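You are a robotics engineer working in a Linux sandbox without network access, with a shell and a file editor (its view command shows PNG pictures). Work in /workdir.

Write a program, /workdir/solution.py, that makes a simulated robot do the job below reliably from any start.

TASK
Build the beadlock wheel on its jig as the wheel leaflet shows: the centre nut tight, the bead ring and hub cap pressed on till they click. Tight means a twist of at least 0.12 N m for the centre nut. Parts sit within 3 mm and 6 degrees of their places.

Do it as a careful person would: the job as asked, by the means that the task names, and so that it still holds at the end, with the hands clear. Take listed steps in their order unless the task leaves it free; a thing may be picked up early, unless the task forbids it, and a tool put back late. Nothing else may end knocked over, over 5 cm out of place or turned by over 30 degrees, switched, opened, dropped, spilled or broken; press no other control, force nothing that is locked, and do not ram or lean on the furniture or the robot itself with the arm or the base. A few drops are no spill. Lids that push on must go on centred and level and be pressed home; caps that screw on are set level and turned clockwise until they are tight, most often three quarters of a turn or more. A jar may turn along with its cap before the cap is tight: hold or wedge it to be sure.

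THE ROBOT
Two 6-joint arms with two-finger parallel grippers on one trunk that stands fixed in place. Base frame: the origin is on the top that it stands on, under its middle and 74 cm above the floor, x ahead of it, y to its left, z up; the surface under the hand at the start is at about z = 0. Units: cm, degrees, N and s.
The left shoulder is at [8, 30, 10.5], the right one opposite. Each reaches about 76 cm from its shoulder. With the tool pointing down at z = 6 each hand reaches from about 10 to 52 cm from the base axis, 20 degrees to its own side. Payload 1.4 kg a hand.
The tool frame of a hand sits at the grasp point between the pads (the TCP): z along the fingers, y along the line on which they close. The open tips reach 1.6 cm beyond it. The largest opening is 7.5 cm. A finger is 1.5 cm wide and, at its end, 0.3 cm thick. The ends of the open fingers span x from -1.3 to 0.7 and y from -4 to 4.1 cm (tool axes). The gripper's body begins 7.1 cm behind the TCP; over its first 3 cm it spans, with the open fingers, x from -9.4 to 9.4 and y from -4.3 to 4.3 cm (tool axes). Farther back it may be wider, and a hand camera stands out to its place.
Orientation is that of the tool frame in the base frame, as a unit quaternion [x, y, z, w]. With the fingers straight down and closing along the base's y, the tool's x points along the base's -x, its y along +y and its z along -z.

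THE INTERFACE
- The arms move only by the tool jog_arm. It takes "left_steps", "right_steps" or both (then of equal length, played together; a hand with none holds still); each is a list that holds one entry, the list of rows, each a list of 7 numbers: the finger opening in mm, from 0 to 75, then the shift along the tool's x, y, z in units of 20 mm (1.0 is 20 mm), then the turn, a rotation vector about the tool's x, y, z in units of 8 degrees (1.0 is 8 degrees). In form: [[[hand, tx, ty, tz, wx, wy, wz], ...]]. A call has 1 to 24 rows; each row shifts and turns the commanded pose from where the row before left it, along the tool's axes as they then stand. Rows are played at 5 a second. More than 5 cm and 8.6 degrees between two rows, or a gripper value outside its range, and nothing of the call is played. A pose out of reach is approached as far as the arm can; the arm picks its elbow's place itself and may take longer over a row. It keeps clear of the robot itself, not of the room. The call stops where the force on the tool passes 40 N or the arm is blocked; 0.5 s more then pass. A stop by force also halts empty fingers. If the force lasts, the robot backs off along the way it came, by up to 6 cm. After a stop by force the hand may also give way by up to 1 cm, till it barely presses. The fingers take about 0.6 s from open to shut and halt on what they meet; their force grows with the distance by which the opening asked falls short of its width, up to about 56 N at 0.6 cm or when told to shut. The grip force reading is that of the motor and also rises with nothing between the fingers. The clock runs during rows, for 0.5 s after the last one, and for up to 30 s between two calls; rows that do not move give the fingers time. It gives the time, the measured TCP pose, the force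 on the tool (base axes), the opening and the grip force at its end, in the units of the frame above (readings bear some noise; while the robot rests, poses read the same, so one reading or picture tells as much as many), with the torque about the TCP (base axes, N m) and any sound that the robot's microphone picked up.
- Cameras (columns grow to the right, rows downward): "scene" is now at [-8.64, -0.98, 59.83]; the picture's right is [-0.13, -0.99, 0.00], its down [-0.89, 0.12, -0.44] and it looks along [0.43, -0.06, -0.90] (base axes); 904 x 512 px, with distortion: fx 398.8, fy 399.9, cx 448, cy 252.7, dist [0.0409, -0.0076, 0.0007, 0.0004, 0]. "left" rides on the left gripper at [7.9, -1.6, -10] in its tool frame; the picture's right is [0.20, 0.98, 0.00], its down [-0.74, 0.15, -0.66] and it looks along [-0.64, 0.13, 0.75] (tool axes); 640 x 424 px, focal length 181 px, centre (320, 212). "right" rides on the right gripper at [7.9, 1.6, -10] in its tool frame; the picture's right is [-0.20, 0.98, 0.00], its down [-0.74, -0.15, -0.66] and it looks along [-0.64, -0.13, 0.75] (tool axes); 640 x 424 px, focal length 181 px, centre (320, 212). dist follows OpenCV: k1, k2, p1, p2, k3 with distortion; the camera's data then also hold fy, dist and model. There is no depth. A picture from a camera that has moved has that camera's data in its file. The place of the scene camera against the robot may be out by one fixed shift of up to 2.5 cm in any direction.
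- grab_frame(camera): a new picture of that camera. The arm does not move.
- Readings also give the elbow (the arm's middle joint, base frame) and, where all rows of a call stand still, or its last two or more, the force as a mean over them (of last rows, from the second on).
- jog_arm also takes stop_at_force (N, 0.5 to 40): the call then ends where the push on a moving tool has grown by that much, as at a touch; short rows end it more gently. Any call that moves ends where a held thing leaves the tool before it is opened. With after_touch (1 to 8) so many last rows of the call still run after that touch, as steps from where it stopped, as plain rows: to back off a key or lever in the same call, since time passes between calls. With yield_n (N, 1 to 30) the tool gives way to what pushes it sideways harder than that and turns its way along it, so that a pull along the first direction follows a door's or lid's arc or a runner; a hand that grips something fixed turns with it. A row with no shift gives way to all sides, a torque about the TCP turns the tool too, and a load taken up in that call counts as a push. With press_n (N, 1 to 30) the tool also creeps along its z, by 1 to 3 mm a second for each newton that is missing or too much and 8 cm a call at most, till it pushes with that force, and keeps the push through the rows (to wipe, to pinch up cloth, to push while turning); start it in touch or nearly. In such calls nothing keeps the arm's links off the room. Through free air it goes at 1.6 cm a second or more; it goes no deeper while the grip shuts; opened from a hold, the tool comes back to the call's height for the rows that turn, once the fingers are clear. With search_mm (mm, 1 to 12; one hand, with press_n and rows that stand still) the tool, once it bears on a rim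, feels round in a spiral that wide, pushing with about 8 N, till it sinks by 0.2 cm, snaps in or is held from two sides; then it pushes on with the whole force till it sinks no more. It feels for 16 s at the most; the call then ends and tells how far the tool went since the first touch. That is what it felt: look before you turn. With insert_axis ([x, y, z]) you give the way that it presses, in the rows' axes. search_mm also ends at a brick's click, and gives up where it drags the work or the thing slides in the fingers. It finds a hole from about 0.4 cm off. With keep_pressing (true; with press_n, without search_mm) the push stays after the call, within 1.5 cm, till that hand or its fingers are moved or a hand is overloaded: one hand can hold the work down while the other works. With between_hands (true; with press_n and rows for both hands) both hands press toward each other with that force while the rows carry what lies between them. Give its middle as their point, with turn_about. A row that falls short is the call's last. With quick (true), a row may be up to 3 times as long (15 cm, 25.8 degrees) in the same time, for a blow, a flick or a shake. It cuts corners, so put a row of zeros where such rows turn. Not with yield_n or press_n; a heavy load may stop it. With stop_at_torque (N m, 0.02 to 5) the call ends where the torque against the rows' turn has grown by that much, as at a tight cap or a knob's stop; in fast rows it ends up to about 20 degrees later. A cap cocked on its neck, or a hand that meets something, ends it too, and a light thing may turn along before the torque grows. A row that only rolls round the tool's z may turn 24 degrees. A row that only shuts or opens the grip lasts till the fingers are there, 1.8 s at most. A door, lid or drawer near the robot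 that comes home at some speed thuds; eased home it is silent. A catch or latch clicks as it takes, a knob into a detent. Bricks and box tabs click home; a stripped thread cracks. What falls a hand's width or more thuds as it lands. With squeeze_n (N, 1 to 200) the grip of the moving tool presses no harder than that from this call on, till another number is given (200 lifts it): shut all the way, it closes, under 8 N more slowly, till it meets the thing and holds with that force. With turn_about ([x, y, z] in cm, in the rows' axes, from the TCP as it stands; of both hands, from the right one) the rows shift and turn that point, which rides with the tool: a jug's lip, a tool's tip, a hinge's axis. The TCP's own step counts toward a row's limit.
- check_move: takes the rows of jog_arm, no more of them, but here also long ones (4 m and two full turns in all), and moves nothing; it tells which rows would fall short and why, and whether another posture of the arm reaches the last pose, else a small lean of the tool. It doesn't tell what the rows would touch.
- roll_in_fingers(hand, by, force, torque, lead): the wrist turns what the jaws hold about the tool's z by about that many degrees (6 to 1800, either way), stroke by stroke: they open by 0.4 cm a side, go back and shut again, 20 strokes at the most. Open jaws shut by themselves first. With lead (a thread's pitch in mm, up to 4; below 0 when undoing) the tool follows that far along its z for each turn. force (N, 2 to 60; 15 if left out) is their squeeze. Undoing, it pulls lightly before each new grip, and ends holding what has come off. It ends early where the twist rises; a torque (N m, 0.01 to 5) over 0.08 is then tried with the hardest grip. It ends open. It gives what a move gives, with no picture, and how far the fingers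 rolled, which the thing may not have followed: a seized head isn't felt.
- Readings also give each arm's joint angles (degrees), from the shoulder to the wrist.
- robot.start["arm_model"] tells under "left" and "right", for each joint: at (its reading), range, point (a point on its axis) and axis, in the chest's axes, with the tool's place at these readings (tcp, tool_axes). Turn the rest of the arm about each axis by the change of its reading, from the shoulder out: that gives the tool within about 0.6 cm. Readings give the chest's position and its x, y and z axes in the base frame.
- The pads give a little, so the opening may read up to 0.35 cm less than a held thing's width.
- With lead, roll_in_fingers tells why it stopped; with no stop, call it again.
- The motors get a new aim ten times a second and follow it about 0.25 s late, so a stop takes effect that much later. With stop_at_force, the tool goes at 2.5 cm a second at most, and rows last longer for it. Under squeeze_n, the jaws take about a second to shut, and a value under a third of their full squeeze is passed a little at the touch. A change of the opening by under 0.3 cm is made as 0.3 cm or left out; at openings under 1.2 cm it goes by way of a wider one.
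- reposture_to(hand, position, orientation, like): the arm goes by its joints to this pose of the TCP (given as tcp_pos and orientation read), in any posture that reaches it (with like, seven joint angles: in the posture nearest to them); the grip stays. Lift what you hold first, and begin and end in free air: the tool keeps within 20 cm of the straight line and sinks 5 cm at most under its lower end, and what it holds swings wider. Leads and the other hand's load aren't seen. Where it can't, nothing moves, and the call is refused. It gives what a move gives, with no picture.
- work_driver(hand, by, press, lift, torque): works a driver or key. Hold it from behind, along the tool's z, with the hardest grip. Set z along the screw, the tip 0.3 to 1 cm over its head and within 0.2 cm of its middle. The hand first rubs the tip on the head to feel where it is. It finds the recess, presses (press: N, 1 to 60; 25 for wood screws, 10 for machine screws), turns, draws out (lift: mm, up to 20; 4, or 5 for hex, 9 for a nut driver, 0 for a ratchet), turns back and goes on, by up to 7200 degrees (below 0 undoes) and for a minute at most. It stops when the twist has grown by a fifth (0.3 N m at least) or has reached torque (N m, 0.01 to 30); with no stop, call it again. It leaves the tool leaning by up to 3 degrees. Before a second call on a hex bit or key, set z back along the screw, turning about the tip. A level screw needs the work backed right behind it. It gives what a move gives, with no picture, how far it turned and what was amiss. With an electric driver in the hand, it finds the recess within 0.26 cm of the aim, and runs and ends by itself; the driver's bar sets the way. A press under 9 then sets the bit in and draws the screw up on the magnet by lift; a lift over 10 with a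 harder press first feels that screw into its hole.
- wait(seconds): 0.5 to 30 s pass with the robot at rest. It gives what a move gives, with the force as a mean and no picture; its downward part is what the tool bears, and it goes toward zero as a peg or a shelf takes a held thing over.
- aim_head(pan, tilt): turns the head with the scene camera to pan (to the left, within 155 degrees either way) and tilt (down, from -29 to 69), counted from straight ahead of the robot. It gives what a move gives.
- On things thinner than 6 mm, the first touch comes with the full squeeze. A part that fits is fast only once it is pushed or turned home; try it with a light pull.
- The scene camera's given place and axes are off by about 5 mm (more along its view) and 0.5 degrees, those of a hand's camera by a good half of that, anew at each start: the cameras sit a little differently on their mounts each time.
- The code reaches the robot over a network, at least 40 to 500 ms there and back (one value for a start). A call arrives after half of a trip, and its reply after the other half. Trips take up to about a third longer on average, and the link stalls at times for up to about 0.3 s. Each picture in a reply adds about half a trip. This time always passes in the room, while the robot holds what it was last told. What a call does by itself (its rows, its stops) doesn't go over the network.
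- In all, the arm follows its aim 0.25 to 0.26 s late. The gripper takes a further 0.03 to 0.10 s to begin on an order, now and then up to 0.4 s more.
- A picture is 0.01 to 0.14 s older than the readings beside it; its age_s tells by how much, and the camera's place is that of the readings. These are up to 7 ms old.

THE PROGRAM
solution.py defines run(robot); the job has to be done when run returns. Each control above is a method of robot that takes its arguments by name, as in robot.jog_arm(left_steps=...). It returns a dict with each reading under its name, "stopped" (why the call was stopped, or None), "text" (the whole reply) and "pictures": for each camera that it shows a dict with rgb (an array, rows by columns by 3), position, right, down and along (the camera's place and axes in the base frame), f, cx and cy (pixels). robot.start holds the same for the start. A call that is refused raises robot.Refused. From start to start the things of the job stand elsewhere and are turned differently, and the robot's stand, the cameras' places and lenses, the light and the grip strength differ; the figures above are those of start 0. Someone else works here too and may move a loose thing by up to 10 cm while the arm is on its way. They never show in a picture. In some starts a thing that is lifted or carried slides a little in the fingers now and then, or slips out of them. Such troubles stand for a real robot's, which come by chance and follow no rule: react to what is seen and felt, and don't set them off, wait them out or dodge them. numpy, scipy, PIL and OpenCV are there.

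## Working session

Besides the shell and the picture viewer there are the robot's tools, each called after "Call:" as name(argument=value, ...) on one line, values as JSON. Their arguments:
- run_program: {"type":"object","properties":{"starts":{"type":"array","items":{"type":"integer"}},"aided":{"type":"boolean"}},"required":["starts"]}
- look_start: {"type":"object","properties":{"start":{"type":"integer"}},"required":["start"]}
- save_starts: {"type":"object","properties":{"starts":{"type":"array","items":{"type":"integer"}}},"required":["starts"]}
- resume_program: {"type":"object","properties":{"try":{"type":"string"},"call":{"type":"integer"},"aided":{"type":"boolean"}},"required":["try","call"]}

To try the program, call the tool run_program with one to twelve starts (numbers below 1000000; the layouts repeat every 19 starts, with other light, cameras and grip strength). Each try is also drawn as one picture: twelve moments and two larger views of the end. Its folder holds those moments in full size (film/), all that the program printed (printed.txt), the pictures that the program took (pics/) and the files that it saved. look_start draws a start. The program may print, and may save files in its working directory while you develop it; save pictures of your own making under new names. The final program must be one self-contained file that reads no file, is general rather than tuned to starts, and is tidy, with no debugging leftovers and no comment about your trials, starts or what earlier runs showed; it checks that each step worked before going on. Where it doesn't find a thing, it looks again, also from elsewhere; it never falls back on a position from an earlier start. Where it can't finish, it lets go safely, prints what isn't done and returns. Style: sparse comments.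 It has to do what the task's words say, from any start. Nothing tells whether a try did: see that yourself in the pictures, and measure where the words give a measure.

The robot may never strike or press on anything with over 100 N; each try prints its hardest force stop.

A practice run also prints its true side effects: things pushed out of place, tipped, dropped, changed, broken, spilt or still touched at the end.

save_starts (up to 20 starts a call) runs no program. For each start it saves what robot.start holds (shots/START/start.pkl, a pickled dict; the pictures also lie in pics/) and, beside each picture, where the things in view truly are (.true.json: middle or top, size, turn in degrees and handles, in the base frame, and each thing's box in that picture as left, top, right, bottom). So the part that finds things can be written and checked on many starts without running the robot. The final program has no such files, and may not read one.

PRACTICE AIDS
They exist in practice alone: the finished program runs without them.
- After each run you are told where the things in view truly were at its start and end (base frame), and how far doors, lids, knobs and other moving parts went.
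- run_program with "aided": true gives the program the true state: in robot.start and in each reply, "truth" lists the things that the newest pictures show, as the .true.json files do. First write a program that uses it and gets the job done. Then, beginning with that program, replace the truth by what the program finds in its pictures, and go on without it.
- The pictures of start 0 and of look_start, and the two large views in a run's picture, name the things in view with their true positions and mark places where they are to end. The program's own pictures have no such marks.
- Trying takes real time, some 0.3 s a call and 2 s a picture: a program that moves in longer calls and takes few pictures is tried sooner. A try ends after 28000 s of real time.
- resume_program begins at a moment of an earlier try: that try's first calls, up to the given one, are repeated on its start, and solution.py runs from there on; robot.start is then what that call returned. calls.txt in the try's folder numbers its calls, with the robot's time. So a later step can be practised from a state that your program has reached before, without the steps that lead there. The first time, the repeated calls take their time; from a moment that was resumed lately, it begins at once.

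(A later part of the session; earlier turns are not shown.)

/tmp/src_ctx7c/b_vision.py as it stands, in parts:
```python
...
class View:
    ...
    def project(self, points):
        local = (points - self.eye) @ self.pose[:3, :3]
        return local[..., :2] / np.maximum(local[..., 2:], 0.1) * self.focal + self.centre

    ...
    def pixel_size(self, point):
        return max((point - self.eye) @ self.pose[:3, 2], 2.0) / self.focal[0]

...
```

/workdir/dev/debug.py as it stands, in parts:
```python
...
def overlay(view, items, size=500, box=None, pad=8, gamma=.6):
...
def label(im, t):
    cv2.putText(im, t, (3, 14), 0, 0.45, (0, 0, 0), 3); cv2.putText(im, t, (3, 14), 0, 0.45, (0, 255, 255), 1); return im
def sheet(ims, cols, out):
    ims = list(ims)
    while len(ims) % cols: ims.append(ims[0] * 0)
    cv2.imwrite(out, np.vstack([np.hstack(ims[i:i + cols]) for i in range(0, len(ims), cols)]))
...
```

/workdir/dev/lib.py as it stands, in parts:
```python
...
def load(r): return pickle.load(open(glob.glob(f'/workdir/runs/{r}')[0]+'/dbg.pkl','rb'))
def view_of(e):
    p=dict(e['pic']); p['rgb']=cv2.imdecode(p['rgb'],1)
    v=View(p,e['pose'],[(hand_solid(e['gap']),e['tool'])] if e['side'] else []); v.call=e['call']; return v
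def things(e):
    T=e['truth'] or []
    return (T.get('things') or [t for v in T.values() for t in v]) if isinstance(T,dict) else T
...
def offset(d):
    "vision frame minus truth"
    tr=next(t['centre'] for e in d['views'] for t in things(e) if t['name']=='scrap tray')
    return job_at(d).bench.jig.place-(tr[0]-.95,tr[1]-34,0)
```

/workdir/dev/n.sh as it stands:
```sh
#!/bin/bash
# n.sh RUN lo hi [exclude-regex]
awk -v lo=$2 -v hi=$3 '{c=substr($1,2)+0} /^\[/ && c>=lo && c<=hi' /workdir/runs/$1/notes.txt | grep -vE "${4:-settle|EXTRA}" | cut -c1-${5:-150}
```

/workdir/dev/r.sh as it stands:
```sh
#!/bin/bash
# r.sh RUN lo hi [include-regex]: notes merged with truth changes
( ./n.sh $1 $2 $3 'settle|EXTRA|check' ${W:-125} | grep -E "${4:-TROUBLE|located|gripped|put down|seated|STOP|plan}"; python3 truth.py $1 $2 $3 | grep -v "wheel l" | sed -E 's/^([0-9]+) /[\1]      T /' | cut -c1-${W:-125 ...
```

```bash
cd /workdir/dev; for s in 42 43 44 45 46 48; do echo "== $s"; grep -E "TROUBLE" ../runs/042_start$s/notes.txt | cut -c1-60 | tr '\n' ';'; echo; done; cat truth.py; cat tiles.py; cat ident.py; cat lib.py
```

```text
== 42
[223] TROUBLE the front rim half is not where it was;[311] TROUBLE TESTDROP bead ring [22.84 -1.13 11.9 ];[391] TROUBLE TESTDROP centre nut [24.01 -2.41 12.79];[573] TROUBLE TESTDROP hub cap [23.03 -0.87 12.71];[596] TROUBLE the hub cap is not between the fingers;[695] TROUBLE stopped in row 4 (right hand): the force on th;[741] TROUBLE the hub cap did not click;[761] TROUBLE the hub cap is not between the fingers;[818] TROUBLE the hub cap is not between the fingers;[887] TROUBLE the hub cap is not between the fingers;[944] TROUBLE the hub cap is not between the fingers;[1002] TROUBLE the hub cap is not between the fingers;
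== 43
[66] TROUBLE the rear rim half is not between the fingers;[303] TROUBLE TESTDROP bead ring [24.19  3.42 12.55];[326] TROUBLE the bead ring is not between the fingers;[419] TROUBLE the bead ring did not click;[477] TROUBLE TESTDROP centre nut [30.28 -1.75 10.38];[641] TROUBLE TESTDROP hub cap [30.14  0.68  9.87];[737] TROUBLE the hub cap would not go into its place;[781] TROUBLE the hub cap would not go into its place;[826] TROUBLE the hub cap would not go into its place;[871] TROUBLE the hub cap would not go into its place;[919] TROUBLE the hub cap would not go into its place;[965] TROUBLE the hub cap would not go into its place;
== 44
[58] TROUBLE TESTDROP rear rim half [24.31 -0.22  6.1 ];[221] TROUBLE right hand out of reach, approached as far as ;[501] TROUBLE TESTDROP bead ring [27.33 -2.89 12.48];[585] TROUBLE the bead ring did not click;[607] TROUBLE the bead ring is not between the fingers;[629] TROUBLE the bead ring is not between the fingers;[650] TROUBLE the bead ring is not between the fingers;[672] TROUBLE the bead ring is not between the fingers;[692] TROUBLE stopped in row 2 (left hand): the held thing l;[701] TROUBLE the bead ring is not where it was;[776] TROUBLE the bead ring did not click;
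== 45
[242] TROUBLE TESTDROP bead ring [38.12 -0.33  9.6 ];[309] TROUBLE TESTDROP centre nut [29.97  2.24 12.36];[488] TROUBLE TESTDROP hub cap [30.6   3.57 11.5 ];[543] TROUBLE the hub cap is not where it was;[611] TROUBLE the hub cap is not between the fingers;[677] TROUBLE the hub cap is not between the fingers;[743] TROUBLE the hub cap is not between the fingers;[809] TROUBLE the hub cap is not between the fingers;[878] TROUBLE the hub cap is not between the fingers;[944] TROUBLE the hub cap is not between the fingers;[1010] TROUBLE the hub cap is not between the fingers;
== 46
[77] TROUBLE stopped in row 8 (right hand): the held thing l;[275] TROUBLE TESTDROP bead ring [31.37  1.34 12.54];[300] TROUBLE the bead ring is not between the fingers;[386] TROUBLE the bead ring did not click;[406] TROUBLE the bead ring is not between the fingers;[426] TROUBLE the bead ring is not between the fingers;[448] TROUBLE the bead ring is not between the fingers;[469] TROUBLE the bead ring is not between the fingers;[490] TROUBLE the bead ring is not between the fingers;[509] TROUBLE the bead ring is not between the fingers;
== 48
[59] TROUBLE TESTDROP rear rim half [29.51 -0.89  6.06];[345] TROUBLE TESTDROP centre nut [29.36 -1.03 12.65];[425] TROUBLE the centre nut was not found;[494] TROUBLE the centre nut was not found;
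import sys,pickle,glob,numpy as np
d=pickle.load(open(glob.glob(f'/workdir/runs/{sys.argv[1]}')[0]+'/dbg.pkl','rb'))
lo,hi=(map(int,sys.argv[2:4]) if len(sys.argv)>3 else (0,9999)); last={}
for e in d['views']:
    T=e['truth'] or []
    if isinstance(T,dict): T=T.get('things') or [t for v in T.values() for t in v]
    out=[]
    for t in T:
        k=t['name']; c=(*t['centre'],t.get('yaw',0)/50)
        L=last.setdefault(k,[])
        if not any(np.abs(np.array(c)-o).max()<.06 for o in (L if 'weight' in k or 'thumb' in k else L[-1:])):
            if L and ('weight' not in k or len(L)>=4) and 'thumb' not in k: out.append(f"{k[:7]} {t['centre']} {t.get('yaw'):.0f} t{t.get('tilt')}"+(f" {t['size']}" if '-s' in sys.argv else ''))
            L.append(c)
    if out and lo<=e['call']<=hi: print(e['call'],' | '.join(out))
import sys,pickle,cv2,numpy as np,glob
d=pickle.load(open(glob.glob(f'/workdir/runs/{sys.argv[1]}')[0]+'/dbg.pkl','rb'))
lo,hi=map(int,sys.argv[2:4]); key=sys.argv[4] if len(sys.argv)>4 else ''
ims=[cv2.imdecode(t[2],1) for t in d['tiles'] if lo<=t[0]<=hi and key in t[1]][:25]; c=min(5,len(ims))
while len(ims)%c: ims.append(ims[0]*0)
cv2.imwrite('/workdir/v/a.png',np.vstack([np.hstack(ims[i:i+c]) for i in range(0,len(ims),c)]))
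"re-run identify offline: ident.py PATTERN [kind] [max sets]"
from lib import *
NM={'tyre':'crawler tyre'}; ims=[]
for r in sorted(glob.glob(f'/workdir/runs/{sys.argv[1]}/dbg.pkl')):
    r=r.split('/')[-2]; d=load(r); n=0
    calls=sorted({int(l[1:l.index(']')]) for l in d['notes'] if ' located ' in l or ' looked ' in l})
    for c in calls:
        b=job_at(d,c-1).bench; part=next((t for t in b.room.things if getattr(t,'lost',0)),None)
        if part is None or (len(sys.argv)>2 and not re.search(sys.argv[2],part.kind.name)): continue
        if len(sys.argv)>3 and (n:=n+1)>int(sys.argv[3]): break
        b.room.things.remove(part); E=[e for e in d['views'] if e['call']<=c][-4:]; V=[view_of(e) for e in E]; k=part.kind
        ts=[t for e in E for t in things(e) if t['name']==NM.get(k.name,k.name)]; off=offset(d)
        ts=[t for t in ts if all(norm(t['centre']+off-p.middle)>1 for p in b.loose+b.wheel.on_top if p.kind is k)]
        t0=time.time(); p=b.identify(V,part)
        print(r[-7:],c,'truth',*([(np.array(ts[-1]['centre'])+off).round(1),ts[-1]['tilt']] if ts else ['?']),'OK ' if p is not None else 'no ',DBG['notes'][-1][14:],round(time.time()-t0))
        if p is not None: ims+=[label(overlay(v,[(k.shape,p)],250),f'{r} {c}') for v in V]
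if ims: sheet(ims[:32],8,'/workdir/v/a.png')
import glob,pickle,sys
import numpy as np
def run(r): pass
for _f in sorted(glob.glob('/workdir/src/*.py'))+['/workdir/dev/debug.py']: exec(compile(open(_f).read(),_f,'exec'))
def load(r): return pickle.load(open(glob.glob(f'/workdir/runs/{r}')[0]+'/dbg.pkl','rb'))
def view_of(e):
    p=dict(e['pic']); p['rgb']=cv2.imdecode(p['rgb'],1)
    v=View(p,e['pose'],[(hand_solid(e['gap']),e['tool'])] if e['side'] else []); v.call=e['call']; return v
def things(e):
    T=e['truth'] or []
    return (T.get('things') or [t for v in T.values() for t in v]) if isinstance(T,dict) else T
def job_at(d,call=None):
    return restore(None,d['states'][max(c for c in d['states'] if call is None or c<=call)])
def offset(d):
    "vision frame minus truth"
    tr=next(t['centre'] for e in d['views'] for t in things(e) if t['name']=='scrap tray')
    return job_at(d).bench.jig.place-(tr[0]-.95,tr[1]-34,0)
```

```bash
cd /workdir/dev && ./r.sh 042_start46 270 430 'TROUBLE|located|gripped|put down|seated|STOP|plan|track'; echo; ./r.sh 042_start43 55 70; ./r.sh 042_start43 300 470
```

```text
[270] gripped 5.65 21.50 [ 0.24 -0.98 0.99]
[271] T bead ri [32.5, -24.1, 0.5] 145 t0
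[275] TROUBLE TESTDROP bead ring [31.37 1.34 12.54]
[286] T crawler [29.1, 3.9, 4.5] 180 t0 | bead ri [33.8, -4.2, 0.5] -116 t180
[292] located bead ring [34.66 -4.85 0.4 ] 0.00 0.31 False True
[292] plan bead ring right True 2.44 pitch 16.00 [ 41. 26. 95. 56. 74. -75.]
[296] track bead ring [ 0.05 -0.14 0. ] [0. 0. 0.] 0.17 0.17 16
[296] plan bead ring right True 1.94 pitch 16.00 [ 41. 26. 95. 56. 74. -75.]
[300] gripped 0.00 0.00 [ 0.13 -0.57 2.54]
[300] TROUBLE the bead ring is not between the fingers
[308] T bead ri [33.7, -4.2, 0.5] -116 t180
[314] located bead ring [34.54 -4.83 0.4 ] 0.00 0.46 False True
[314] plan bead ring right True 3.04 pitch 16.00 [30. 38. 82. 69. 75. 62.]
[317] track bead ring [-0.04 0.08 0. ] [0. 0. 0.] 0.59 0.59 16
[317] plan bead ring right True 2.67 pitch 16.00 [30. 39. 82. 69. 75. 62.]
[321] gripped 5.67 21.60 [-0.1 -0.18 0.61]
[325] T bead ri [29.2, 3.8, 8.2] -130 t180
[335] seated bead ring [-0.2 0.8 0.5] [ 0.6 0.8 -0. ] 0.57 0.52
[335] T bead ri [29.2, 3.9, 7.3] -130 t180
[355] T crawler [29.2, 3.9, 4.5] 180 t0
[372] T bead ri [29.2, 4.0, 7.3] -131 t180
[386] TROUBLE the bead ring did not click
[393] T brass w [28.2, 2.7, 4.0] 27 t0 | front r [29.2, 3.8, 6.1] 2 t0
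[399] located bead ring [30.1 3.56 7.67] 5.03 0.20 False True
[399] plan bead ring left False 14.21 pitch 5.03 [46. 24. 82. 72. 90. 2.]
[401] track bead ring [ 0.03 -0.04 0. ] [0. 0. 0.] 0.43 0.43 16
[401] plan bead ring left False 13.71 pitch 5.03 [46. 24. 82. 72. 90. 2.]
[406] gripped 0.63 47.00 [-0.7 0.18 0.65]
[406] TROUBLE the bead ring is not between the fingers
[413] T brass w [28.1, 5.0, 4.0] 15 t0 | brass w [30.4, 2.9, 4.0] 141 t0 | brass w [30.3, 5.0, 4.0] 144 t0 | brass w [28
[419] located bead ring [30.35 3.75 7.62] 5.45 0.32 False True
[419] plan bead ring left False 15.35 pitch 5.45 [42. 23. 85. 71. 89. 28.]
[421] track bead ring [-0.01 -0.06 0. ] [0. 0. 0.] 0.40 0.40 16
[421] plan bead ring left False 14.85 pitch 5.45 [43. 23. 85. 71. 89. 28.]
[426] gripped 4.35 21.20 [-0.59 -0.38 0.09]
[426] TROUBLE the bead ring is not between the fingers

[61] plan rear rim half left True 4.42 pitch 8.00 [77. 31. 91. 69. 87. 12.]
[66] gripped 5.87 23.50 [-0.57 -0.22 -1.89]
[66] TROUBLE the rear rim half is not between the fingers
[303] TROUBLE TESTDROP bead ring [24.19 3.42 12.55]
[314] T bead ri [24.0, 3.5, 7.2] 81 t4
[320] located bead ring [24.04 3.07 7.5 ] 6.98 0.39 False True
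[320] plan bead ring left False 15.18 pitch 1.53 [ 58. 21. 88. 74. 90. -26.]
[322] plan bead ring left False 14.68 pitch 1.54 [ 58. 22. 87. 75. 90. -26.]
[326] gripped 0.61 51.50 [1.07 0.64 1.28]
[326] TROUBLE the bead ring is not between the fingers
[333] T brass w [25.2, 2.8, 4.0] -62 t0 | crawler [24.2, 3.9, 4.5] -135 t0 | front r [24.2, 3.9, 6.1] -142 t0 | bead ri 
[339] located bead ring [24.3 3.35 7.37] 6.83 0.34 False True
[339] plan bead ring left False 15.78 pitch 1.44 [53. 23. 85. 76. 88. -1.]
[341] plan bead ring left False 15.28 pitch 1.44 [53. 23. 85. 76. 88. -1.]
[345] gripped 5.65 22.80 [ 1.16 -1.07 -0.68]
[346] T crawler [24.3, 3.9, 4.5] -135 t0 | bead ri [24.3, 3.9, 7.1] 78 t0
[348] put down [32.3 21.38 0. ] 0.14 8.00 [0.11 0.09 3.43] [1.6 0.1 4.2]
[353] plan bead ring left True 0.91 pitch 0.00 [ 10. 14. 115. 55. 89. 39.]
[355] plan bead ring left True 0.41 pitch 0.00 [ 10. 14. 115. 55. 89. 39.]
[355] T bead ri [31.6, 22.2, 0.5] 115 t0
[359] gripped 5.65 21.80 [-0.46 0.59 1.95]
[360] T bead ri [31.5, 22.3, 0.5] 115 t0
[363] T bead ri [24.1, 4.0, 8.0] 45 t0
[370] seated bead ring [-0.1 1.1 0.3] [ 1.7 -2.4 0. ] 0.44 0.37
[370] T bead ri [24.1, 4.2, 7.1] 46 t4
[419] TROUBLE the bead ring did not click
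[426] T brass w [23.1, 5.0, 4.0] -72 t0
[432] located bead ring [24.15 3.66 7.45] 2.70 0.28 False True
[432] plan bead ring left True 3.62 pitch 2.70 [53. 19. 91. 71. 88. -0.]
[434] plan bead ring left True 3.12 pitch 2.70 [53. 19. 91. 71. 88. -0.]
[439] gripped 5.69 22.90 [-0.1 0.15 -0.62]
[440] T bead ri [24.1, 4.2, 7.2] 45 t4
[443] T bead ri [24.1, 3.9, 7.7] 61 t7
[450] seated bead ring [-0.7 -0.2 0.7] [ 0.1 -0.2 0. ] 0.50 0.43
[450] T bead ri [24.1, 3.9, 7.1] 60 t0
[464] plan centre nut right True 1.20 pitch 0.00 [38. 32. 87. 57. 91. 9.]
[467] plan centre nut right True 0.70 pitch 0.00 [38. 32. 88. 57. 91. 9.]
[467] T bead ri [24.2, 3.9, 7.0] 60 t0
```

```bash
cd /workdir/dev && ./r.sh 042_start44 498 610 'TROUBLE|located|gripped|seated'; echo; ./r.sh 042_start44 215 225 'TROUBLE|STOP|plan|gripped'; echo; ./r.sh 042_start43 475 740 'TROUBLE|located|gripped|put down|seated'; echo;  ./r.sh 042_start48 343 430 'TROUBLE|located' | head -20
```

```text
[501] TROUBLE TESTDROP bead ring [27.33 -2.89 12.48]
[510] T bead ri [34.9, -11.7, 0.5] -180 t180
[516] located bead ring [ 35.36 -10.75 0.4 ] 0.00 0.51 False True
[522] gripped 5.67 23.60 [-0.12 -0.63 0.57]
[523] T bead ri [34.8, -11.7, 0.5] -180 t180
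[526] T bead ri [24.3, -1.1, 8.0] 164 t180
[535] seated bead ring [ 0.4 -0.4 0.2] [ 0.7 -0.4 -0. ] 0.36 0.30
[535] T bead ri [24.4, -1.1, 7.3] 164 t180
[553] T brass w [23.1, -2.1, 4.0] -55 t0
[570] T inner r [24.2, -1.1, 3.8] -59 t0 | crawler [24.1, -1.1, 4.5] 105 t0 | bead ri [24.3, -1.2, 7.3] 164 t180
[585] TROUBLE the bead ring did not click
[592] T crawler [24.2, -1.1, 4.5] 105 t0 | front r [24.2, -1.0, 6.1] -31 t0 | bead ri [24.3, -1.2, 7.2] 164 t180
[599] located bead ring [24.51 -0.55 7.59] 6.42 0.27 False True
[607] gripped 4.37 24.60 [-0.02 0.54 0.11]
[607] TROUBLE the bead ring is not between the fingers

[220] plan brass weight right True 7.37 pitch 39.00 [ 48. 15. 132. 70. 68. 33.]
[221] STOP right hand out of reach, approached as far as the arm can [ 9.77 -14.87 6.73] [-0.1 -0.5 0.4] [-0.02 -0.04 -0.
[221] TROUBLE right hand out of reach, approached as far as the arm can

[477] TROUBLE TESTDROP centre nut [30.28 -1.75 10.38]
[491] T centre [32.3, -3.2, 0.5] 97 t0
[498] located centre nut [32.07 -4.14 0.5 ] 0.00 0.44 False True
[509] gripped 2.09 22.20 [ 0.25 -0.69 0.67]
[510] T centre [32.3, -3.3, 0.7] 99 t0
[513] T centre [24.2, 3.9, 10.2] 141 t0
[521] seated centre nut [ 0. -1.1 0.2] [ 0.2 -0.2 0. ] 0.40 0.35
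[521] T brass w [25.2, 2.9, 4.0] -62 t0 | inner r [24.3, 3.9, 3.8] 144 t0 | centre [24.2, 3.9, 8.3] 141 t0
[631] T brass w [25.2, 5.0, 4.0] 149 t0 | brass w [23.1, 2.9, 4.0] 43 t0 | inner r [24.2, 3.9, 3.8] 144 t0 | crawler [24
[636] gripped 1.39 21.10 [ 0.14 0.01 -1.06]
[637] T hub cap [38.1, 0.9, 0.6] 91 t0
[641] TROUBLE TESTDROP hub cap [30.14 0.68 9.87]
[650] T hub cap [33.2, 0.8, 0.6] 80 t0
[656] located hub cap [33.07 0.07 0.55] 180.00 0.32 False True
[668] gripped 1.40 22.40 [-0.77 -0.29 1.98]
[672] put down [ 27.84 -13.06 0.74] 101.62 39.00 [-0.07 -0.81 -1.2 ] [-1. -1.4 2.4]
[682] T hub cap [28.8, -11.9, 0.7] 129 t90
[689] gripped 1.37 21.90 [ 1. -0.51 2.27]
[690] T hub cap [28.9, -12.0, 0.7] 129 t90
[693] put down [32.32 21.39 0. ] 11.94 39.00 [ 0.35 0.13 -0.02] [-0.9 1. 1.5]
[700] T hub cap [31.5, 22.2, 0.6] 59 t180
[706] gripped 1.39 24.20 [-0.24 -0.66 -0.02]
[710] T hub cap [24.2, 3.9, 9.8] 71 t180
[716] T hub cap [24.1, 3.6, 9.9] 71 t179
[720] T hub cap [24.1, 4.0, 9.8] 71 t180
[728] T crawler [24.2, 4.0, 4.5] -135 t0 | hub cap [24.0, 3.9, 9.8] 71 t179
[732] T hub cap [24.4, 3.8, 9.9] 71 t180
[737] TROUBLE the hub cap would not go into its place

[345] TROUBLE TESTDROP centre nut [29.36 -1.03 12.65]
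[360] T centre [30.6, -1.1, 7.7] 100 t101
[366] located centre nut [32.1 0.19 7.03] 75.23 0.05 False True
[376] located centre nut [30.73 -0.95 7.82] 92.18 0.12 False True
[386] located centre nut [30.95 -0.6 7.65] 92.72 0.07 False True
[396] located centre nut [32.66 0.21 6.82] 88.46 0.11 False False
[404] located centre nut [30.52 -0.78 7.62] 97.81 0.07 False True
[415] located centre nut [33.87 29.2 1.44] 2.49 0.11 False False
[425] located centre nut [31.79 -1.48 6.93] 100.84 0.10 False True
[425] TROUBLE the centre nut was not found
```

```bash
cd /workdir/dev && ./r.sh 042_start42 218 235 'TROUBLE|located|track'; echo; ./r.sh 042_start42 308 820 'TROUBLE|located|gripped|put down|seated|STOP'; echo; ./r.sh 042_start45 240 680 'TROUBLE|located.*True$|gripped|put down|seated'
```

```text
[221] track front rim half [ 0.34 -0.3 0. ] [0. 0. 1.13] 0.05 0.05 17
[221] T rear ri [24.2, -1.1, 5.5] -90 t0 | front r [19.5, -40.3, 1.0] 83 t0
[223] track front rim half [0.51 0.65 0. ] [ 0. 0. -15.02] 0.01 0.01 22
[223] TROUBLE the front rim half is not where it was

[311] TROUBLE TESTDROP bead ring [22.84 -1.13 11.9 ]
[321] T front r [24.1, -1.0, 6.1] -92 t0 | bead ri [24.1, -1.0, 7.1] 109 t0
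[327] located bead ring [22.83 -0.97 7.41] 7.06 0.37 False True
[335] gripped 5.68 21.30 [0.05 0.36 0.99]
[336] T bead ri [24.1, -1.0, 7.2] 109 t0
[339] put down [31.09 16.87 0. ] 0.28 8.00 [ 1.41 -1.05 2.89] [ 0.3 -0.8 5.1]
[346] T brass w [25.2, -2.1, 4.0] -179 t0 | bead ri [32.3, 16.6, 0.5] -171 t0
[351] gripped 5.64 23.30 [ 0.49 0.12 -0.32]
[352] T bead ri [32.4, 16.6, 0.5] -171 t0
[355] T bead ri [24.1, -1.2, 8.2] -160 t0
[364] seated bead ring [-0.3 1.2 0.9] [-0.3 0.9 0. ] 0.50 0.43
[364] T front r [24.2, -1.0, 6.1] -92 t0 | bead ri [24.2, -1.0, 7.1] -160 t0
[381] T bead ri [24.2, -1.0, 7.0] -160 t0
[386] gripped 2.01 22.30 [ 2.32 -0.77 1.13]
[387] T centre [29.6, -17.9, 0.5] 66 t0
[391] TROUBLE TESTDROP centre nut [24.01 -2.41 12.79]
[405] T centre [27.0, -5.0, 7.0] 77 t0
[412] located centre nut [25.88 -4.9 7.03] 8.46 0.35 False True
[421] gripped 1.98 21.00 [0.15 0.19 0.92]
[422] T centre [27.0, -5.0, 7.1] 80 t5
[425] put down [ 22.94 -19.08 0. ] 0.09 16.00 [ 0.07 -0.64 0.84] [-0.7 0. 3.5]
[435] T centre [23.9, -19.1, 0.5] 91 t0
[443] gripped 2.08 22.10 [0.49 0.08 0.48]
[447] T centre [24.2, -1.2, 9.8] 64 t0
[456] seated centre nut [ 0.1 -0.2 0.2] [ 0.4 -0.6 0. ] 0.39 0.33
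[456] T brass w [25.2, 0.0, 4.0] -9 t0 | centre [24.2, -1.1, 8.3] 64 t0
[541] STOP stopped in row 17 (right hand): the torque grew by the amount asked; the commanded pose is now the measured one [2
[564] T inner r [24.3, -1.1, 3.8] -125 t0 | front r [24.3, -1.0, 6.1] -92 t0 | bead ri [24.3, -1.0, 7.0] -160 t0 | centr
[568] gripped 1.39 21.30 [1.38 0.89 1.14]
[569] T hub cap [32.5, -13.6, 0.6] 43 t0
[573] TROUBLE TESTDROP hub cap [23.03 -0.87 12.71]
[582] T hub cap [19.0, -10.7, 0.6] 1 t180
[588] located hub cap [35.77 32.41 0.55] 0.00 0.30 False True
[596] gripped 1.78 22.00 [ 0.34 -0.12 0.35]
[596] TROUBLE the hub cap is not between the fingers
[609] located hub cap [35.67 32.57 0.55] 180.00 0.24 True True
[609] located hub cap [35.67 32.57 0.55] 0.00 0.24 True True
[609] located hub cap [35.84 37.33 1.07] 106.98 0.23 True True
[609] located hub cap [35.83 37.35 1.1 ] 74.44 0.23 True True
[609] located hub cap [36.04 37.56 0.75] 90.00 0.23 True True
[609] located hub cap [35.71 37.26 1.06] 74.19 0.22 True True
[609] located hub cap [35.71 37.26 1.05] 106.16 0.22 True True
[609] located hub cap [35.7 37.23 1.16] 164.67 0.22 True True
[609] located hub cap [36.02 37.48 0.87] 104.62 0.22 True True
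[609] located hub cap [35.71 32.44 1.14] 107.89 0.21 True True
[609] located hub cap [35.68 37.3 1.14] 14.06 0.21 True True
[609] located hub cap [35.68 32.58 1.17] 163.64 0.21 True True
[609] located hub cap [35.67 32.56 1.17] 16.87 0.21 True True
[609] located hub cap [35.68 37.13 1.28] 105.72 0.20 True True
[609] located hub cap [36.02 37.47 0.87] 77.04 0.20 True True
[609] located hub cap [35.68 37.13 1.29] 74.60 0.20 True True
[609] located hub cap [35.71 32.57 1.09] 73.51 0.20 True True
[609] located hub cap [36.1 37.52 0.74] 90.00 0.20 True True
[609] located hub cap [35.81 37.42 0.73] 90.00 0.20 True True
[609] located hub cap [35.84 32.54 1.24] 73.74 0.19 True True
[609] located hub cap [35.84 32.55 1.24] 106.13 0.19 True True
[609] located hub cap [35.87 37.49 1.02] 72.72 0.19 True True
[609] located hub cap [35.88 37.38 0.73] 90.00 0.19 True True
[609] located hub cap [35.67 37.3 0.55] 0.00 0.19 True True
[609] located hub cap [35.79 37.43 1.08] 109.15 0.19 True True
[609] located hub cap [35.86 32.52 1.14] 107.16 0.19 True True
[609] located hub cap [35.82 32.56 0.73] 90.00 0.18 True True
[609] located hub cap [35.82 32.55 0.73] 90.00 0.18 True True
[609] located hub cap [35.89 32.56 1.11] 73.19 0.18 True True
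[609] located hub cap [35.76 32.6 0.74] 90.00 0.18 True True
[609] located hub cap [35.71 37.25 0.55] 180.00 0.17 True True
[619] located hub cap [35.71 32.32 1.09] 3.60 0.26 True True
[619] located hub cap [35.82 32.36 1.09] 116.96 0.26 True True
[619] located hub cap [35.7 37.11 1.17] 163.42 0.25 True True
[619] located hub cap [35.86 32.37 1.12] 65.35 0.25 True True
[619] located hub cap [35.69 37.12 1.17] 16.54 0.25 True True
[619] located hub cap [35.7 32.3 1.15] 172.47 0.25 True True
[619] located hub cap [35.75 37.05 1.09] 71.41 0.25 True True
[619] located hub cap [35.75 37.05 1.1 ] 108.49 0.24 True True
[619] located hub cap [35.74 32.35 1.13] 109.26 0.23 True True
[619] located hub cap [35.73 32.37 1.15] 71.81 0.22 True True
[619] located hub cap [35.77 37.17 1.11] 106.88 0.22 True True
[619] located hub cap [35.76 37.17 1.14] 74.41 0.21 True True
[619] located hub cap [35.62 37.09 1.28] 105.31 0.21 True True
[619] located hub cap [35.65 37.09 1.26] 75.69 0.21 True True
[619] located hub cap [35.92 37.37 0.93] 101.36 0.20 True True
[619] located hub cap [35.77 32.47 1.26] 72.88 0.20 True True
[619] located hub cap [35.78 32.46 1.25] 108.30 0.20 True True
[619] located hub cap [35.9 37.14 1.04] 102.57 0.19 True True
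[619] located hub cap [35.85 37.32 1.01] 77.31 0.19 True True
[619] located hub cap [35.95 37.33 0.75] 90.00 0.18 True True
[619] located hub cap [35.7 32.41 1.13] 76.09 0.17 True True
[619] located hub cap [35.94 37.13 1.08] 77.76 0.17 True True
[619] located hub cap [35.7 32.39 1.12] 105.22 0.17 True True
[619] located hub cap [35.9 37.32 0.75] 90.00 0.17 True True
[627] located hub cap [36.04 37.83 0.55] 0.00 0.30 True True
[627] located hub cap [36.05 37.83 0.55] 180.00 0.30 True True
[627] located hub cap [35.74 37.18 1.03] 167.63 0.29 True True
[627] located hub cap [35.74 37.18 1.03] 12.84 0.28 True True
[627] located hub cap [35.68 32.31 1.16] 168.09 0.26 True True
[627] located hub cap [35.67 32.31 1.16] 11.42 0.26 True True
[627] located hub cap [36.06 37.77 0.73] 90.00 0.20 True True
[627] located hub cap [36.08 37.86 0.56] 166.29 0.20 True True
[627] located hub cap [36.06 37.77 0.73] 90.00 0.20 True True
[627] located hub cap [36.07 37.85 0.56] 14.04 0.20 True True
[627] located hub cap [35.62 37.01 1.21] 76.79 0.19 True True
[627] located hub cap [35.62 37.01 1.2 ] 103.43 0.19 True True
[627] located hub cap [36.12 37.8 0.75] 90.00 0.18 True True
[627] located hub cap [36.12 37.81 0.75] 90.00 0.18 True True
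[627] located hub cap [35.6 32.22 1.27] 94.82 0.18 True True
[627] located hub cap [36.13 37.81 0.55] 90.14 0.17 True True
[627] located hub cap [35.6 32.32 1.27] 84.61 0.17 True True
[627] located hub cap [35.56 32.2 1.26] 71.67 0.17 True True
[627] located hub cap [35.61 32.31 1.25] 95.83 0.17 True True
[627] located hub cap [36.05 37.8 0.65] 89.41 0.17 True True
[627] located hub cap [35.65 37.09 1.22] 87.28 0.17 True True
[627] located hub cap [35.6 32.22 1.27] 84.98 0.17 True True
[638] located hub cap [ 17.8 -10.9 0.79] 59.40 0.30 False True
[649] gripped 1.42 21.10 [-0.3 -0.32 -0.19]
[653] put down [ 31.22 -17.04 0. ] 4.37 39.00 [ 2.63 -0.25 5.7 ] [-0.2 0.4 0.7]
[666] gripped 1.42 21.60 [ 0.72 -0.08 0.85]
[667] T hub cap [30.8, -16.8, 0.6] -135 t179
[670] T hub cap [24.1, -1.2, 10.0] -75 t178
[683] seated hub cap [1. 0.4 0.3] [ 0.1 -0.4 -0. ] 0.50 0.44
[683] T hub cap [24.1, -1.3, 9.4] -76 t180
[695] STOP stopped in row 4 (right hand): the force on the tool passed its limit at 40 N (the readings are from after the sto
[695] TROUBLE stopped in row 4 (right hand): the force on the tool passed its limit at 40 N (the readings are from after the 
[702] T brass w [23.1, 0.0, 4.0] 28 t0 | inner r [24.2, -1.1, 3.8] -126 t0 | crawler [24.1, -1.1, 4.5] 171 t0 | front r 
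[717] T brass w [25.2, -0.1, 4.0] -3 t0 | hub cap [22.9, -2.5, 8.1] 26 t84
[733] T inner r [24.2, -1.2, 3.8] -126 t0 | hub cap [22.9, -2.5, 8.1] 30 t85
[741] TROUBLE the hub cap did not click
[754] located hub cap [35.58 36.64 0.81] 72.80 0.32 False True
[761] gripped 1.85 21.20 [-0.18 -0.65 -0.34]
[761] TROUBLE the hub cap is not between the fingers
[774] located hub cap [35.99 37.08 1.08] 172.82 0.28 True True
[774] located hub cap [35.99 37.09 1.08] 7.30 0.27 True True
[774] located hub cap [35.61 32.25 1.21] 6.31 0.27 True True
[774] located hub cap [35.6 32.25 1.22] 174.40 0.26 True True
[774] located hub cap [35.92 37.12 1.16] 99.08 0.22 True True
[774] located hub cap [35.96 37.14 1.15] 80.66 0.21 True True
[774] located hub cap [36.04 37.04 1.19] 99.92 0.20 True True
[774] located hub cap [36.01 36.98 1.2 ] 72.48 0.19 True True
[774] located hub cap [36. 36.99 1.19] 108.27 0.19 True True
[774] located hub cap [35.95 37.1 0.55] 0.00 0.19 True True
[774] located hub cap [35.96 37.08 0.55] 180.00 0.18 True True
[774] located hub cap [35.92 37.03 1.36] 80.06 0.18 True True
[774] located hub cap [36.05 37.03 1.21] 76.32 0.18 True True
[774] located hub cap [35.92 37.03 1.37] 99.93 0.18 True True
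[774] located hub cap [35.6 32.25 1.21] 95.98 0.16 True True
[784] located hub cap [35.86 37.22 1.01] 168.74 0.26 True True
[784] located hub cap [35.86 37.22 1. ] 10.76 0.26 True True
[784] located hub cap [35.58 32.51 1.07] 168.53 0.25 True True
[784] located hub cap [35.57 32.51 1.08] 11.73 0.25 True True
[784] located hub cap [35.88 37.22 0.55] 180.00 0.20 True True
[784] located hub cap [35.88 37.23 0.55] 0.00 0.20 True True
[784] located hub cap [35.78 37.06 1.14] 72.89 0.20 True True
[784] located hub cap [35.79 37.06 1.14] 107.13 0.20 True True
[784] located hub cap [35.62 32.57 0.55] 180.00 0.20 True True
[784] located hub cap [35.85 37.04 1.21] 90.15 0.19 True True
[784] located hub cap [35.85 37.04 1.2 ] 90.76 0.19 True True
[784] located hub cap [35.61 32.55 0.55] 0.00 0.19 True True
[784] located hub cap [35.56 32.37 1.29] 86.38 0.17 True True
[792] located hub cap [35.97 37.07 1.14] 111.20 0.24 True True
[792] located hub cap [35.98 37.07 1.15] 70.54 0.24 True True
[792] located hub cap [35.73 32.38 1.14] 109.57 0.23 True True
[792] located hub cap [35.71 32.34 1.21] 13.69 0.22 True True
[792] located hub cap [35.92 37.13 1.09] 75.33 0.22 True True
[792] located hub cap [36.15 37.42 0.75] 90.00 0.22 True True
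[792] located hub cap [35.72 32.38 1.21] 165.29 0.22 True True
[792] located hub cap [35.83 32.45 1.17] 70.29 0.22 True True
[792] located hub cap [35.67 32.39 1.2 ] 71.86 0.22 True True
[792] located hub cap [35.8 32.41 1.19] 109.11 0.22 True True
[792] located hub cap [36.17 37.32 0.92] 73.85 0.22 True True
[792] located hub cap [35.92 37.12 1.08] 104.87 0.22 True True
[792] located hub cap [36.17 37.45 0.74] 90.00 0.22 True True
[792] located hub cap [36.16 37.3 0.93] 106.16 0.22 True True
[792] located hub cap [35.79 32.48 1.27] 107.91 0.21 True True
[792] located hub cap [35.8 32.48 1.28] 72.68 0.21 True True
[792] located hub cap [35.9 37.22 1.14] 165.96 0.20 True True
[792] located hub cap [35.87 37.01 1.28] 106.26 0.20 True True
[792] located hub cap [35.91 37.23 1.12] 14.39 0.20 True True
[792] located hub cap [35.89 37.2 0.55] 0.00 0.20 True True
[792] located hub cap [35.91 37.02 1.27] 74.71 0.20 True True
[792] located hub cap [35.73 32.36 0.55] 180.00 0.20 True True
[792] located hub cap [35.89 37.2 0.55] 180.00 0.20 True True
[792] located hub cap [35.99 37.32 1.09] 108.17 0.19 True True
[792] located hub cap [36. 37.32 1.09] 73.51 0.19 True True
[792] located hub cap [36.03 37.08 0.73] 90.00 0.17 True True
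[792] located hub cap [36.01 37.07 0.73] 90.00 0.17 True True
[792] located hub cap [35.83 32.52 0.73] 90.00 0.17 True True
[792] located hub cap [35.77 32.43 1.07] 96.27 0.17 True True
[803] located hub cap [21.64 -2.15 7.98] 82.37 0.06 False True
[811] located hub cap [35.67 32.49 0.59] 98.97 0.24 True True
[811] located hub cap [35.6 32.37 0.73] 90.00 0.24 True True
[811] located hub cap [35.77 32.57 0.55] 0.00 0.24 False True
[818] gripped 1.82 23.30 [ 0.12 -1.41 0.04]
[818] TROUBLE the hub cap is not between the fingers

[242] TROUBLE TESTDROP bead ring [38.12 -0.33 9.6 ]
[251] T bead ri [39.5, -2.3, 0.5] 130 t0
[257] located bead ring [40.96 -2.6 0.4 ] 0.00 0.45 False True
[267] gripped 5.64 24.60 [-0.7 0.4 -2.15]
[271] T bead ri [29.0, 4.1, 8.1] 158 t1
[281] seated bead ring [0. 0.3 0.6] [0.3 0.3 0. ] 0.47 0.40
[281] T brass w [30.4, 4.9, 4.0] -115 t0 | front r [29.3, 3.9, 6.1] -176 t0 | bead ri [29.2, 3.9, 7.1] 161 t0
[298] T bead ri [29.3, 3.9, 7.0] 160 t0
[304] gripped 2.07 23.70 [0.17 0.34 0.08]
[309] TROUBLE TESTDROP centre nut [29.97 2.24 12.36]
[318] T centre [27.1, -0.7, 7.0] 70 t0
[324] located centre nut [28.54 -0.79 6.98] 8.00 0.28 False True
[332] gripped 1.98 22.30 [-0.67 0.64 -0.16]
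[333] T centre [27.0, -0.6, 7.0] 68 t1
[337] put down [32.78 21.73 0. ] 0.18 8.00 [ 0.97 0.29 -1.35] [-0.1 -0.5 3.4]
[344] T centre [30.9, 21.9, 0.5] 165 t0
[350] gripped 1.96 23.20 [ 1.25 -0.37 0.13]
[354] T centre [29.3, 3.8, 9.8] 95 t0
[364] seated centre nut [-0.2 0.3 0.1] [-0.1 -0. -0. ] 0.41 0.33
[364] T brass w [30.3, 4.9, 4.0] -116 t0 | centre [29.2, 3.9, 8.3] 95 t0
[479] T rear ri [29.2, 3.9, 5.5] -180 t0 | inner r [29.3, 3.9, 3.8] -171 t0 | centre [29.2, 3.9, 7.6] 81 t0
[483] gripped 1.40 25.00 [ 0.09 -0.61 -0.29]
[484] T hub cap [25.8, -22.4, 0.6] 49 t0
[488] TROUBLE TESTDROP hub cap [30.6 3.57 11.5 ]
[504] T hub cap [29.2, 3.7, 8.9] 127 t32
[510] located hub cap [43.04 40.2 1.34] 75.02 0.12 False True
[520] located hub cap [43.14 35.18 1.32] 102.99 0.13 False True
[528] located hub cap [43.28 40.09 1.29] 73.77 0.13 False True
[538] located hub cap [30.79 3.75 8.86] 93.17 0.18 False True
[543] TROUBLE the hub cap is not where it was
[557] located hub cap [43.02 35.4 1.3 ] 105.29 0.12 False True
[567] located hub cap [43.12 39.95 1.26] 104.46 0.13 False True
[575] located hub cap [43.3 40.12 1.29] 74.60 0.13 False True
[585] located hub cap [43.99 41.61 0.74] 90.00 0.14 False True
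[594] located hub cap [43.43 35.16 1.34] 108.22 0.13 False True
[603] located hub cap [43.98 36.74 0.55] 180.00 0.31 True True
[603] located hub cap [43.86 36.49 0.91] 74.56 0.27 True True
[603] located hub cap [43.87 36.5 0.89] 106.10 0.26 True True
[603] located hub cap [43.84 36.69 0.78] 103.96 0.24 True True
[603] located hub cap [43.77 36.53 0.81] 17.14 0.24 True True
[603] located hub cap [43.93 36.49 0.75] 90.00 0.24 True True
[603] located hub cap [43.87 36.7 0.74] 90.00 0.24 True True
[603] located hub cap [43.86 36.71 0.74] 90.00 0.23 True True
[603] located hub cap [43.84 36.63 0.71] 163.62 0.23 True True
[603] located hub cap [43.93 36.5 0.75] 90.00 0.22 True True
[603] located hub cap [43.9 36.36 0.75] 90.00 0.22 True True
[603] located hub cap [43.9 36.52 0.74] 90.00 0.22 True True
[603] located hub cap [43.82 36.72 0.79] 77.11 0.22 True True
[603] located hub cap [43.9 36.52 0.74] 90.00 0.22 True True
[603] located hub cap [43.91 36.36 0.75] 90.00 0.22 True True
[603] located hub cap [43.8 36.37 0.75] 90.00 0.21 True True
[603] located hub cap [43.66 36.13 0.96] 165.84 0.20 True True
[603] located hub cap [43.67 36.13 0.95] 15.00 0.20 True True
[603] located hub cap [44.01 36.78 0.58] 83.74 0.20 True True
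[603] located hub cap [43.86 36.69 0.75] 90.00 0.20 True True
[603] located hub cap [43.98 36.52 0.67] 86.29 0.20 True True
[603] located hub cap [44.06 36.79 0.53] 95.13 0.20 True True
[603] located hub cap [43.88 36.73 0.75] 90.00 0.20 True True
[603] located hub cap [43.7 36.47 0.55] 0.00 0.19 True True
[603] located hub cap [43.89 36.71 0.75] 90.00 0.19 True True
[603] located hub cap [44.02 36.58 0.62] 93.88 0.19 True True
[603] located hub cap [43.77 36.28 0.81] 67.97 0.19 True True
[603] located hub cap [43.78 36.29 0.8 ] 112.34 0.19 True True
[603] located hub cap [43.94 36.73 0.69] 98.04 0.18 True True
[603] located hub cap [44.11 41.78 0.55] 0.00 0.18 False True
[611] gripped 1.89 23.90 [-0.5 -1.1 0.51]
[611] TROUBLE the hub cap is not between the fingers
[624] located hub cap [43.79 41.34 0.88] 13.95 0.27 True True
[624] located hub cap [43.78 41.33 0.91] 166.40 0.27 True True
[624] located hub cap [43.87 36.5 0.55] 0.00 0.26 True True
[624] located hub cap [43.87 36.5 0.55] 180.00 0.26 True True
[624] located hub cap [43.9 41.39 0.74] 90.00 0.23 True True
[624] located hub cap [43.89 41.39 0.74] 90.00 0.23 True True
[624] located hub cap [43.86 36.51 0.94] 163.42 0.22 True True
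[624] located hub cap [43.98 41.34 0.75] 90.00 0.22 True True
[624] located hub cap [43.85 36.5 0.95] 16.48 0.22 True True
[624] located hub cap [43.98 41.34 0.75] 90.00 0.22 True True
[624] located hub cap [43.85 41.35 0.93] 79.67 0.22 True True
[624] located hub cap [43.83 41.35 0.95] 100.32 0.22 True True
[624] located hub cap [43.95 41.64 0.75] 90.00 0.21 True True
[624] located hub cap [43.76 41.35 0.55] 0.00 0.21 True True
[624] located hub cap [43.86 36.56 0.87] 105.67 0.21 True True
[624] located hub cap [43.94 36.62 0.75] 90.00 0.21 True True
[624] located hub cap [43.94 36.63 0.75] 90.00 0.21 True True
[624] located hub cap [43.96 41.65 0.75] 90.00 0.21 True True
[624] located hub cap [44.09 41.39 0.74] 90.00 0.21 True True
[624] located hub cap [43.74 41.35 0.55] 180.00 0.21 True True
[624] located hub cap [43.96 41.68 0.66] 76.74 0.21 True True
[624] located hub cap [43.78 36.57 0.75] 90.00 0.21 True True
[624] located hub cap [43.88 41.3 0.92] 100.72 0.20 True True
[624] located hub cap [44.12 41.45 0.74] 90.00 0.20 True True
[624] located hub cap [43.97 41.69 0.65] 104.06 0.20 True True
[624] located hub cap [44.06 41.42 0.78] 76.16 0.20 True True
[624] located hub cap [43.77 36.56 0.75] 90.00 0.20 True True
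[624] located hub cap [43.89 41.29 0.92] 78.90 0.20 True True
[624] located hub cap [43.74 36.52 1.05] 111.15 0.20 True True
[624] located hub cap [43.75 36.51 1.07] 68.96 0.20 True True
[624] located hub cap [43.86 36.64 1.15] 101.88 0.20 True True
[624] located hub cap [44.1 41.43 0.77] 104.39 0.19 True True
[624] located hub cap [44.06 36.65 0.74] 90.00 0.19 True True
[624] located hub cap [44.05 36.64 0.73] 75.51 0.19 True True
[624] located hub cap [43.84 36.55 0.74] 90.00 0.18 True True
[624] located hub cap [43.87 36.63 1.18] 80.32 0.18 True True
[624] located hub cap [44.13 41.57 0.7 ] 102.87 0.17 True True
[634] located hub cap [44.12 36.68 0.55] 180.00 0.33 True True
[634] located hub cap [44.12 36.65 0.55] 0.00 0.33 True True
[634] located hub cap [44.08 41.43 0.71] 164.81 0.28 True True
[634] located hub cap [44.08 41.43 0.7 ] 15.13 0.28 True True
[634] located hub cap [44.1 41.33 0.55] 180.00 0.27 True True
[634] located hub cap [44.03 36.62 0.65] 13.75 0.27 True True
[634] located hub cap [44.08 41.3 0.55] 0.00 0.26 True True
[634] located hub cap [44.05 36.63 0.64] 165.53 0.26 True True
[634] located hub cap [44.01 41.59 0.71] 73.83 0.24 True True
[634] located hub cap [44.09 41.59 0.62] 75.02 0.24 True True
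[634] located hub cap [44. 41.58 0.72] 106.73 0.24 True True
[634] located hub cap [44.09 41.56 0.63] 104.96 0.24 True True
[634] located hub cap [44.15 41.59 0.6 ] 100.08 0.23 True True
[634] located hub cap [44.05 36.63 0.64] 100.40 0.23 True True
[634] located hub cap [44.09 36.66 0.63] 105.34 0.22 True True
[634] located hub cap [44.15 41.52 0.75] 90.00 0.22 True True
[634] located hub cap [44.17 41.48 0.64] 100.47 0.22 True True
[634] located hub cap [44.18 41.48 0.63] 79.74 0.22 True True
[634] located hub cap [44.04 36.63 0.64] 79.75 0.22 True True
[634] located hub cap [44.09 36.66 0.63] 74.70 0.22 True True
[634] located hub cap [44.14 41.64 0.58] 81.14 0.22 True True
[634] located hub cap [44.16 41.49 0.75] 90.00 0.21 True True
[634] located hub cap [43.97 41.57 0.74] 90.00 0.21 True True
[634] located hub cap [44.07 41.43 0.73] 90.00 0.21 True True
[634] located hub cap [44.14 41.45 0.75] 90.00 0.21 True True
[634] located hub cap [44.09 41.46 0.73] 90.00 0.21 True True
[634] located hub cap [44.07 41.61 0.75] 90.00 0.20 True True
[634] located hub cap [44. 36.6 0.75] 90.00 0.20 True True
[634] located hub cap [43.98 41.57 0.74] 90.00 0.20 True True
[634] located hub cap [43.88 36.69 0.74] 90.00 0.20 True True
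[634] located hub cap [44.07 36.63 0.75] 90.00 0.19 True True
[634] located hub cap [44.06 36.63 0.75] 90.00 0.19 True True
[634] located hub cap [44.04 36.62 0.75] 90.00 0.19 True True
[634] located hub cap [43.89 36.66 0.78] 80.62 0.18 True True
[634] located hub cap [43.9 36.65 0.74] 90.00 0.18 True True
[634] located hub cap [43.89 36.65 0.78] 99.58 0.18 True True
[634] located hub cap [44.02 41.51 0.67] 77.29 0.18 True True
[634] located hub cap [44.01 41.49 0.69] 101.80 0.18 True True
[634] located hub cap [43.9 36.67 0.75] 90.00 0.17 True True
[634] located hub cap [43.89 36.67 0.75] 90.00 0.17 True True
[634] located hub cap [44.02 41.43 0.75] 90.00 0.17 True True
[642] located hub cap [44.05 41.66 0.55] 0.00 0.35 True True
[642] located hub cap [44.06 41.66 0.55] 180.00 0.35 True True
[642] located hub cap [44.03 36.76 0.55] 180.00 0.34 True True
[642] located hub cap [44.03 36.77 0.55] 0.00 0.34 True True
[642] located hub cap [43.87 36.7 0.65] 163.07 0.31 True True
[642] located hub cap [43.89 36.71 0.63] 17.03 0.31 True True
[642] located hub cap [43.95 41.58 0.61] 15.69 0.31 True True
[642] located hub cap [43.96 41.56 0.61] 164.08 0.31 True True
[642] located hub cap [43.74 36.58 0.84] 74.13 0.27 True True
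[642] located hub cap [43.76 36.58 0.83] 106.86 0.27 True True
[642] located hub cap [43.95 41.53 0.71] 69.53 0.26 True True
[642] located hub cap [43.83 36.53 0.75] 90.00 0.25 True True
[642] located hub cap [43.92 41.49 0.73] 108.74 0.25 True True
[642] located hub cap [43.75 41.35 0.88] 74.53 0.25 True True
[642] located hub cap [43.82 36.55 0.75] 90.00 0.25 True True
[642] located hub cap [43.82 36.6 0.74] 90.00 0.25 True True
[642] located hub cap [43.79 36.68 0.75] 90.00 0.25 True True
[642] located hub cap [43.84 36.59 0.74] 90.00 0.25 True True
[642] located hub cap [43.99 41.43 0.63] 70.18 0.24 True True
[642] located hub cap [43.9 41.51 0.75] 90.00 0.24 True True
[642] located hub cap [43.84 41.41 0.74] 90.00 0.24 True True
[642] located hub cap [43.73 41.35 0.89] 104.93 0.24 True True
[642] located hub cap [43.92 41.33 0.75] 90.00 0.24 True True
[642] located hub cap [43.89 41.34 0.75] 90.00 0.24 True True
[642] located hub cap [43.89 41.49 0.75] 90.00 0.24 True True
[642] located hub cap [43.9 41.48 0.75] 90.00 0.24 True True
[642] located hub cap [43.84 41.42 0.74] 90.00 0.24 True True
[642] located hub cap [43.82 36.7 0.75] 90.00 0.24 True True
[642] located hub cap [43.81 36.67 0.75] 90.00 0.24 True True
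[642] located hub cap [43.88 36.73 0.7 ] 78.29 0.23 True True
[642] located hub cap [43.9 41.5 0.75] 90.00 0.23 True True
[642] located hub cap [43.87 36.7 0.69] 100.23 0.23 True True
[642] located hub cap [43.83 36.71 0.75] 90.00 0.23 True True
[642] located hub cap [43.9 41.49 0.75] 78.76 0.22 True True
[642] located hub cap [44.13 36.81 0.59] 81.69 0.22 True True
[642] located hub cap [43.96 41.38 0.69] 90.75 0.22 True True
[642] located hub cap [43.78 36.58 0.78] 91.14 0.22 True True
[642] located hub cap [43.85 36.56 0.72] 89.33 0.22 True True
[642] located hub cap [43.96 41.49 0.74] 90.00 0.21 True True
[642] located hub cap [43.96 41.52 0.69] 109.93 0.21 True True
[642] located hub cap [43.95 41.48 0.73] 90.00 0.21 True True
[642] located hub cap [44.17 36.83 0.57] 98.91 0.21 True True
[642] located hub cap [44. 41.56 0.64] 86.32 0.21 True True
[642] located hub cap [44.09 36.81 0.73] 90.00 0.21 True True
[642] located hub cap [43.96 41.5 0.7 ] 70.89 0.21 True True
[642] located hub cap [43.91 41.5 0.74] 98.33 0.21 True True
[642] located hub cap [44.01 41.56 0.62] 92.29 0.21 True True
[642] located hub cap [43.94 36.72 0.62] 89.80 0.21 True True
[642] located hub cap [44.08 36.81 0.73] 90.00 0.21 True True
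[642] located hub cap [43.94 36.71 0.61] 90.75 0.21 True True
[642] located hub cap [43.83 36.68 0.74] 108.87 0.20 True True
[642] located hub cap [43.84 36.66 0.75] 69.68 0.19 True True
[642] located hub cap [43.91 41.49 0.75] 90.00 0.18 True True
[642] located hub cap [43.78 36.69 0.75] 90.00 0.17 True True
[642] located hub cap [43.94 41.52 0.73] 90.00 0.17 True True
[642] located hub cap [43.81 36.71 0.74] 90.00 0.16 True True
[652] located hub cap [44.16 41.44 0.74] 90.00 0.14 False True
[661] located hub cap [30.67 3.62 8.78] 176.58 0.12 False True
[670] located hub cap [44. 36.61 0.55] 0.00 0.30 False True
[677] gripped 1.85 24.60 [-0.36 -0.08 1.32]
[677] TROUBLE the hub cap is not between the fingers
```

```bash
cd /workdir/dev
sed -i 's/TROUBLE|located|gripped/TROUBLE|located.*False True|gripped/' r.sh
cat > t.py <<'E'
from lib import *
ims=[]
for r,calls in (('042_start43',(631,660,682,700)),('042_start42',(564,660)),('042_start46',(266,296,317)),('042_start44',(490,518)),('042_start43',(355,))):
    d=load(r); off=offset(d)
    for c in calls:
        e=min(d['views'],key=lambda e:abs(e['call']-c)); v=view_of(e)
        nm='hub cap' if c>550 else 'bead ring'
        t=[t for t in things(e) if t['name']==nm][0]
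        p=np.array(t['centre'])+off; u=v.project(p[None])[0]
        ims.append(label(overlay(v,[],300,box=(*u,(1.6 if c>550 else 3.8)/v.pixel_size(p)),gamma=.8),f"{r[-2:]} {e['call']} t{t['tilt']}"))
sheet(ims,6,'/workdir/v/a.png')
E
python3 t.py
```

```text
(no output)
```

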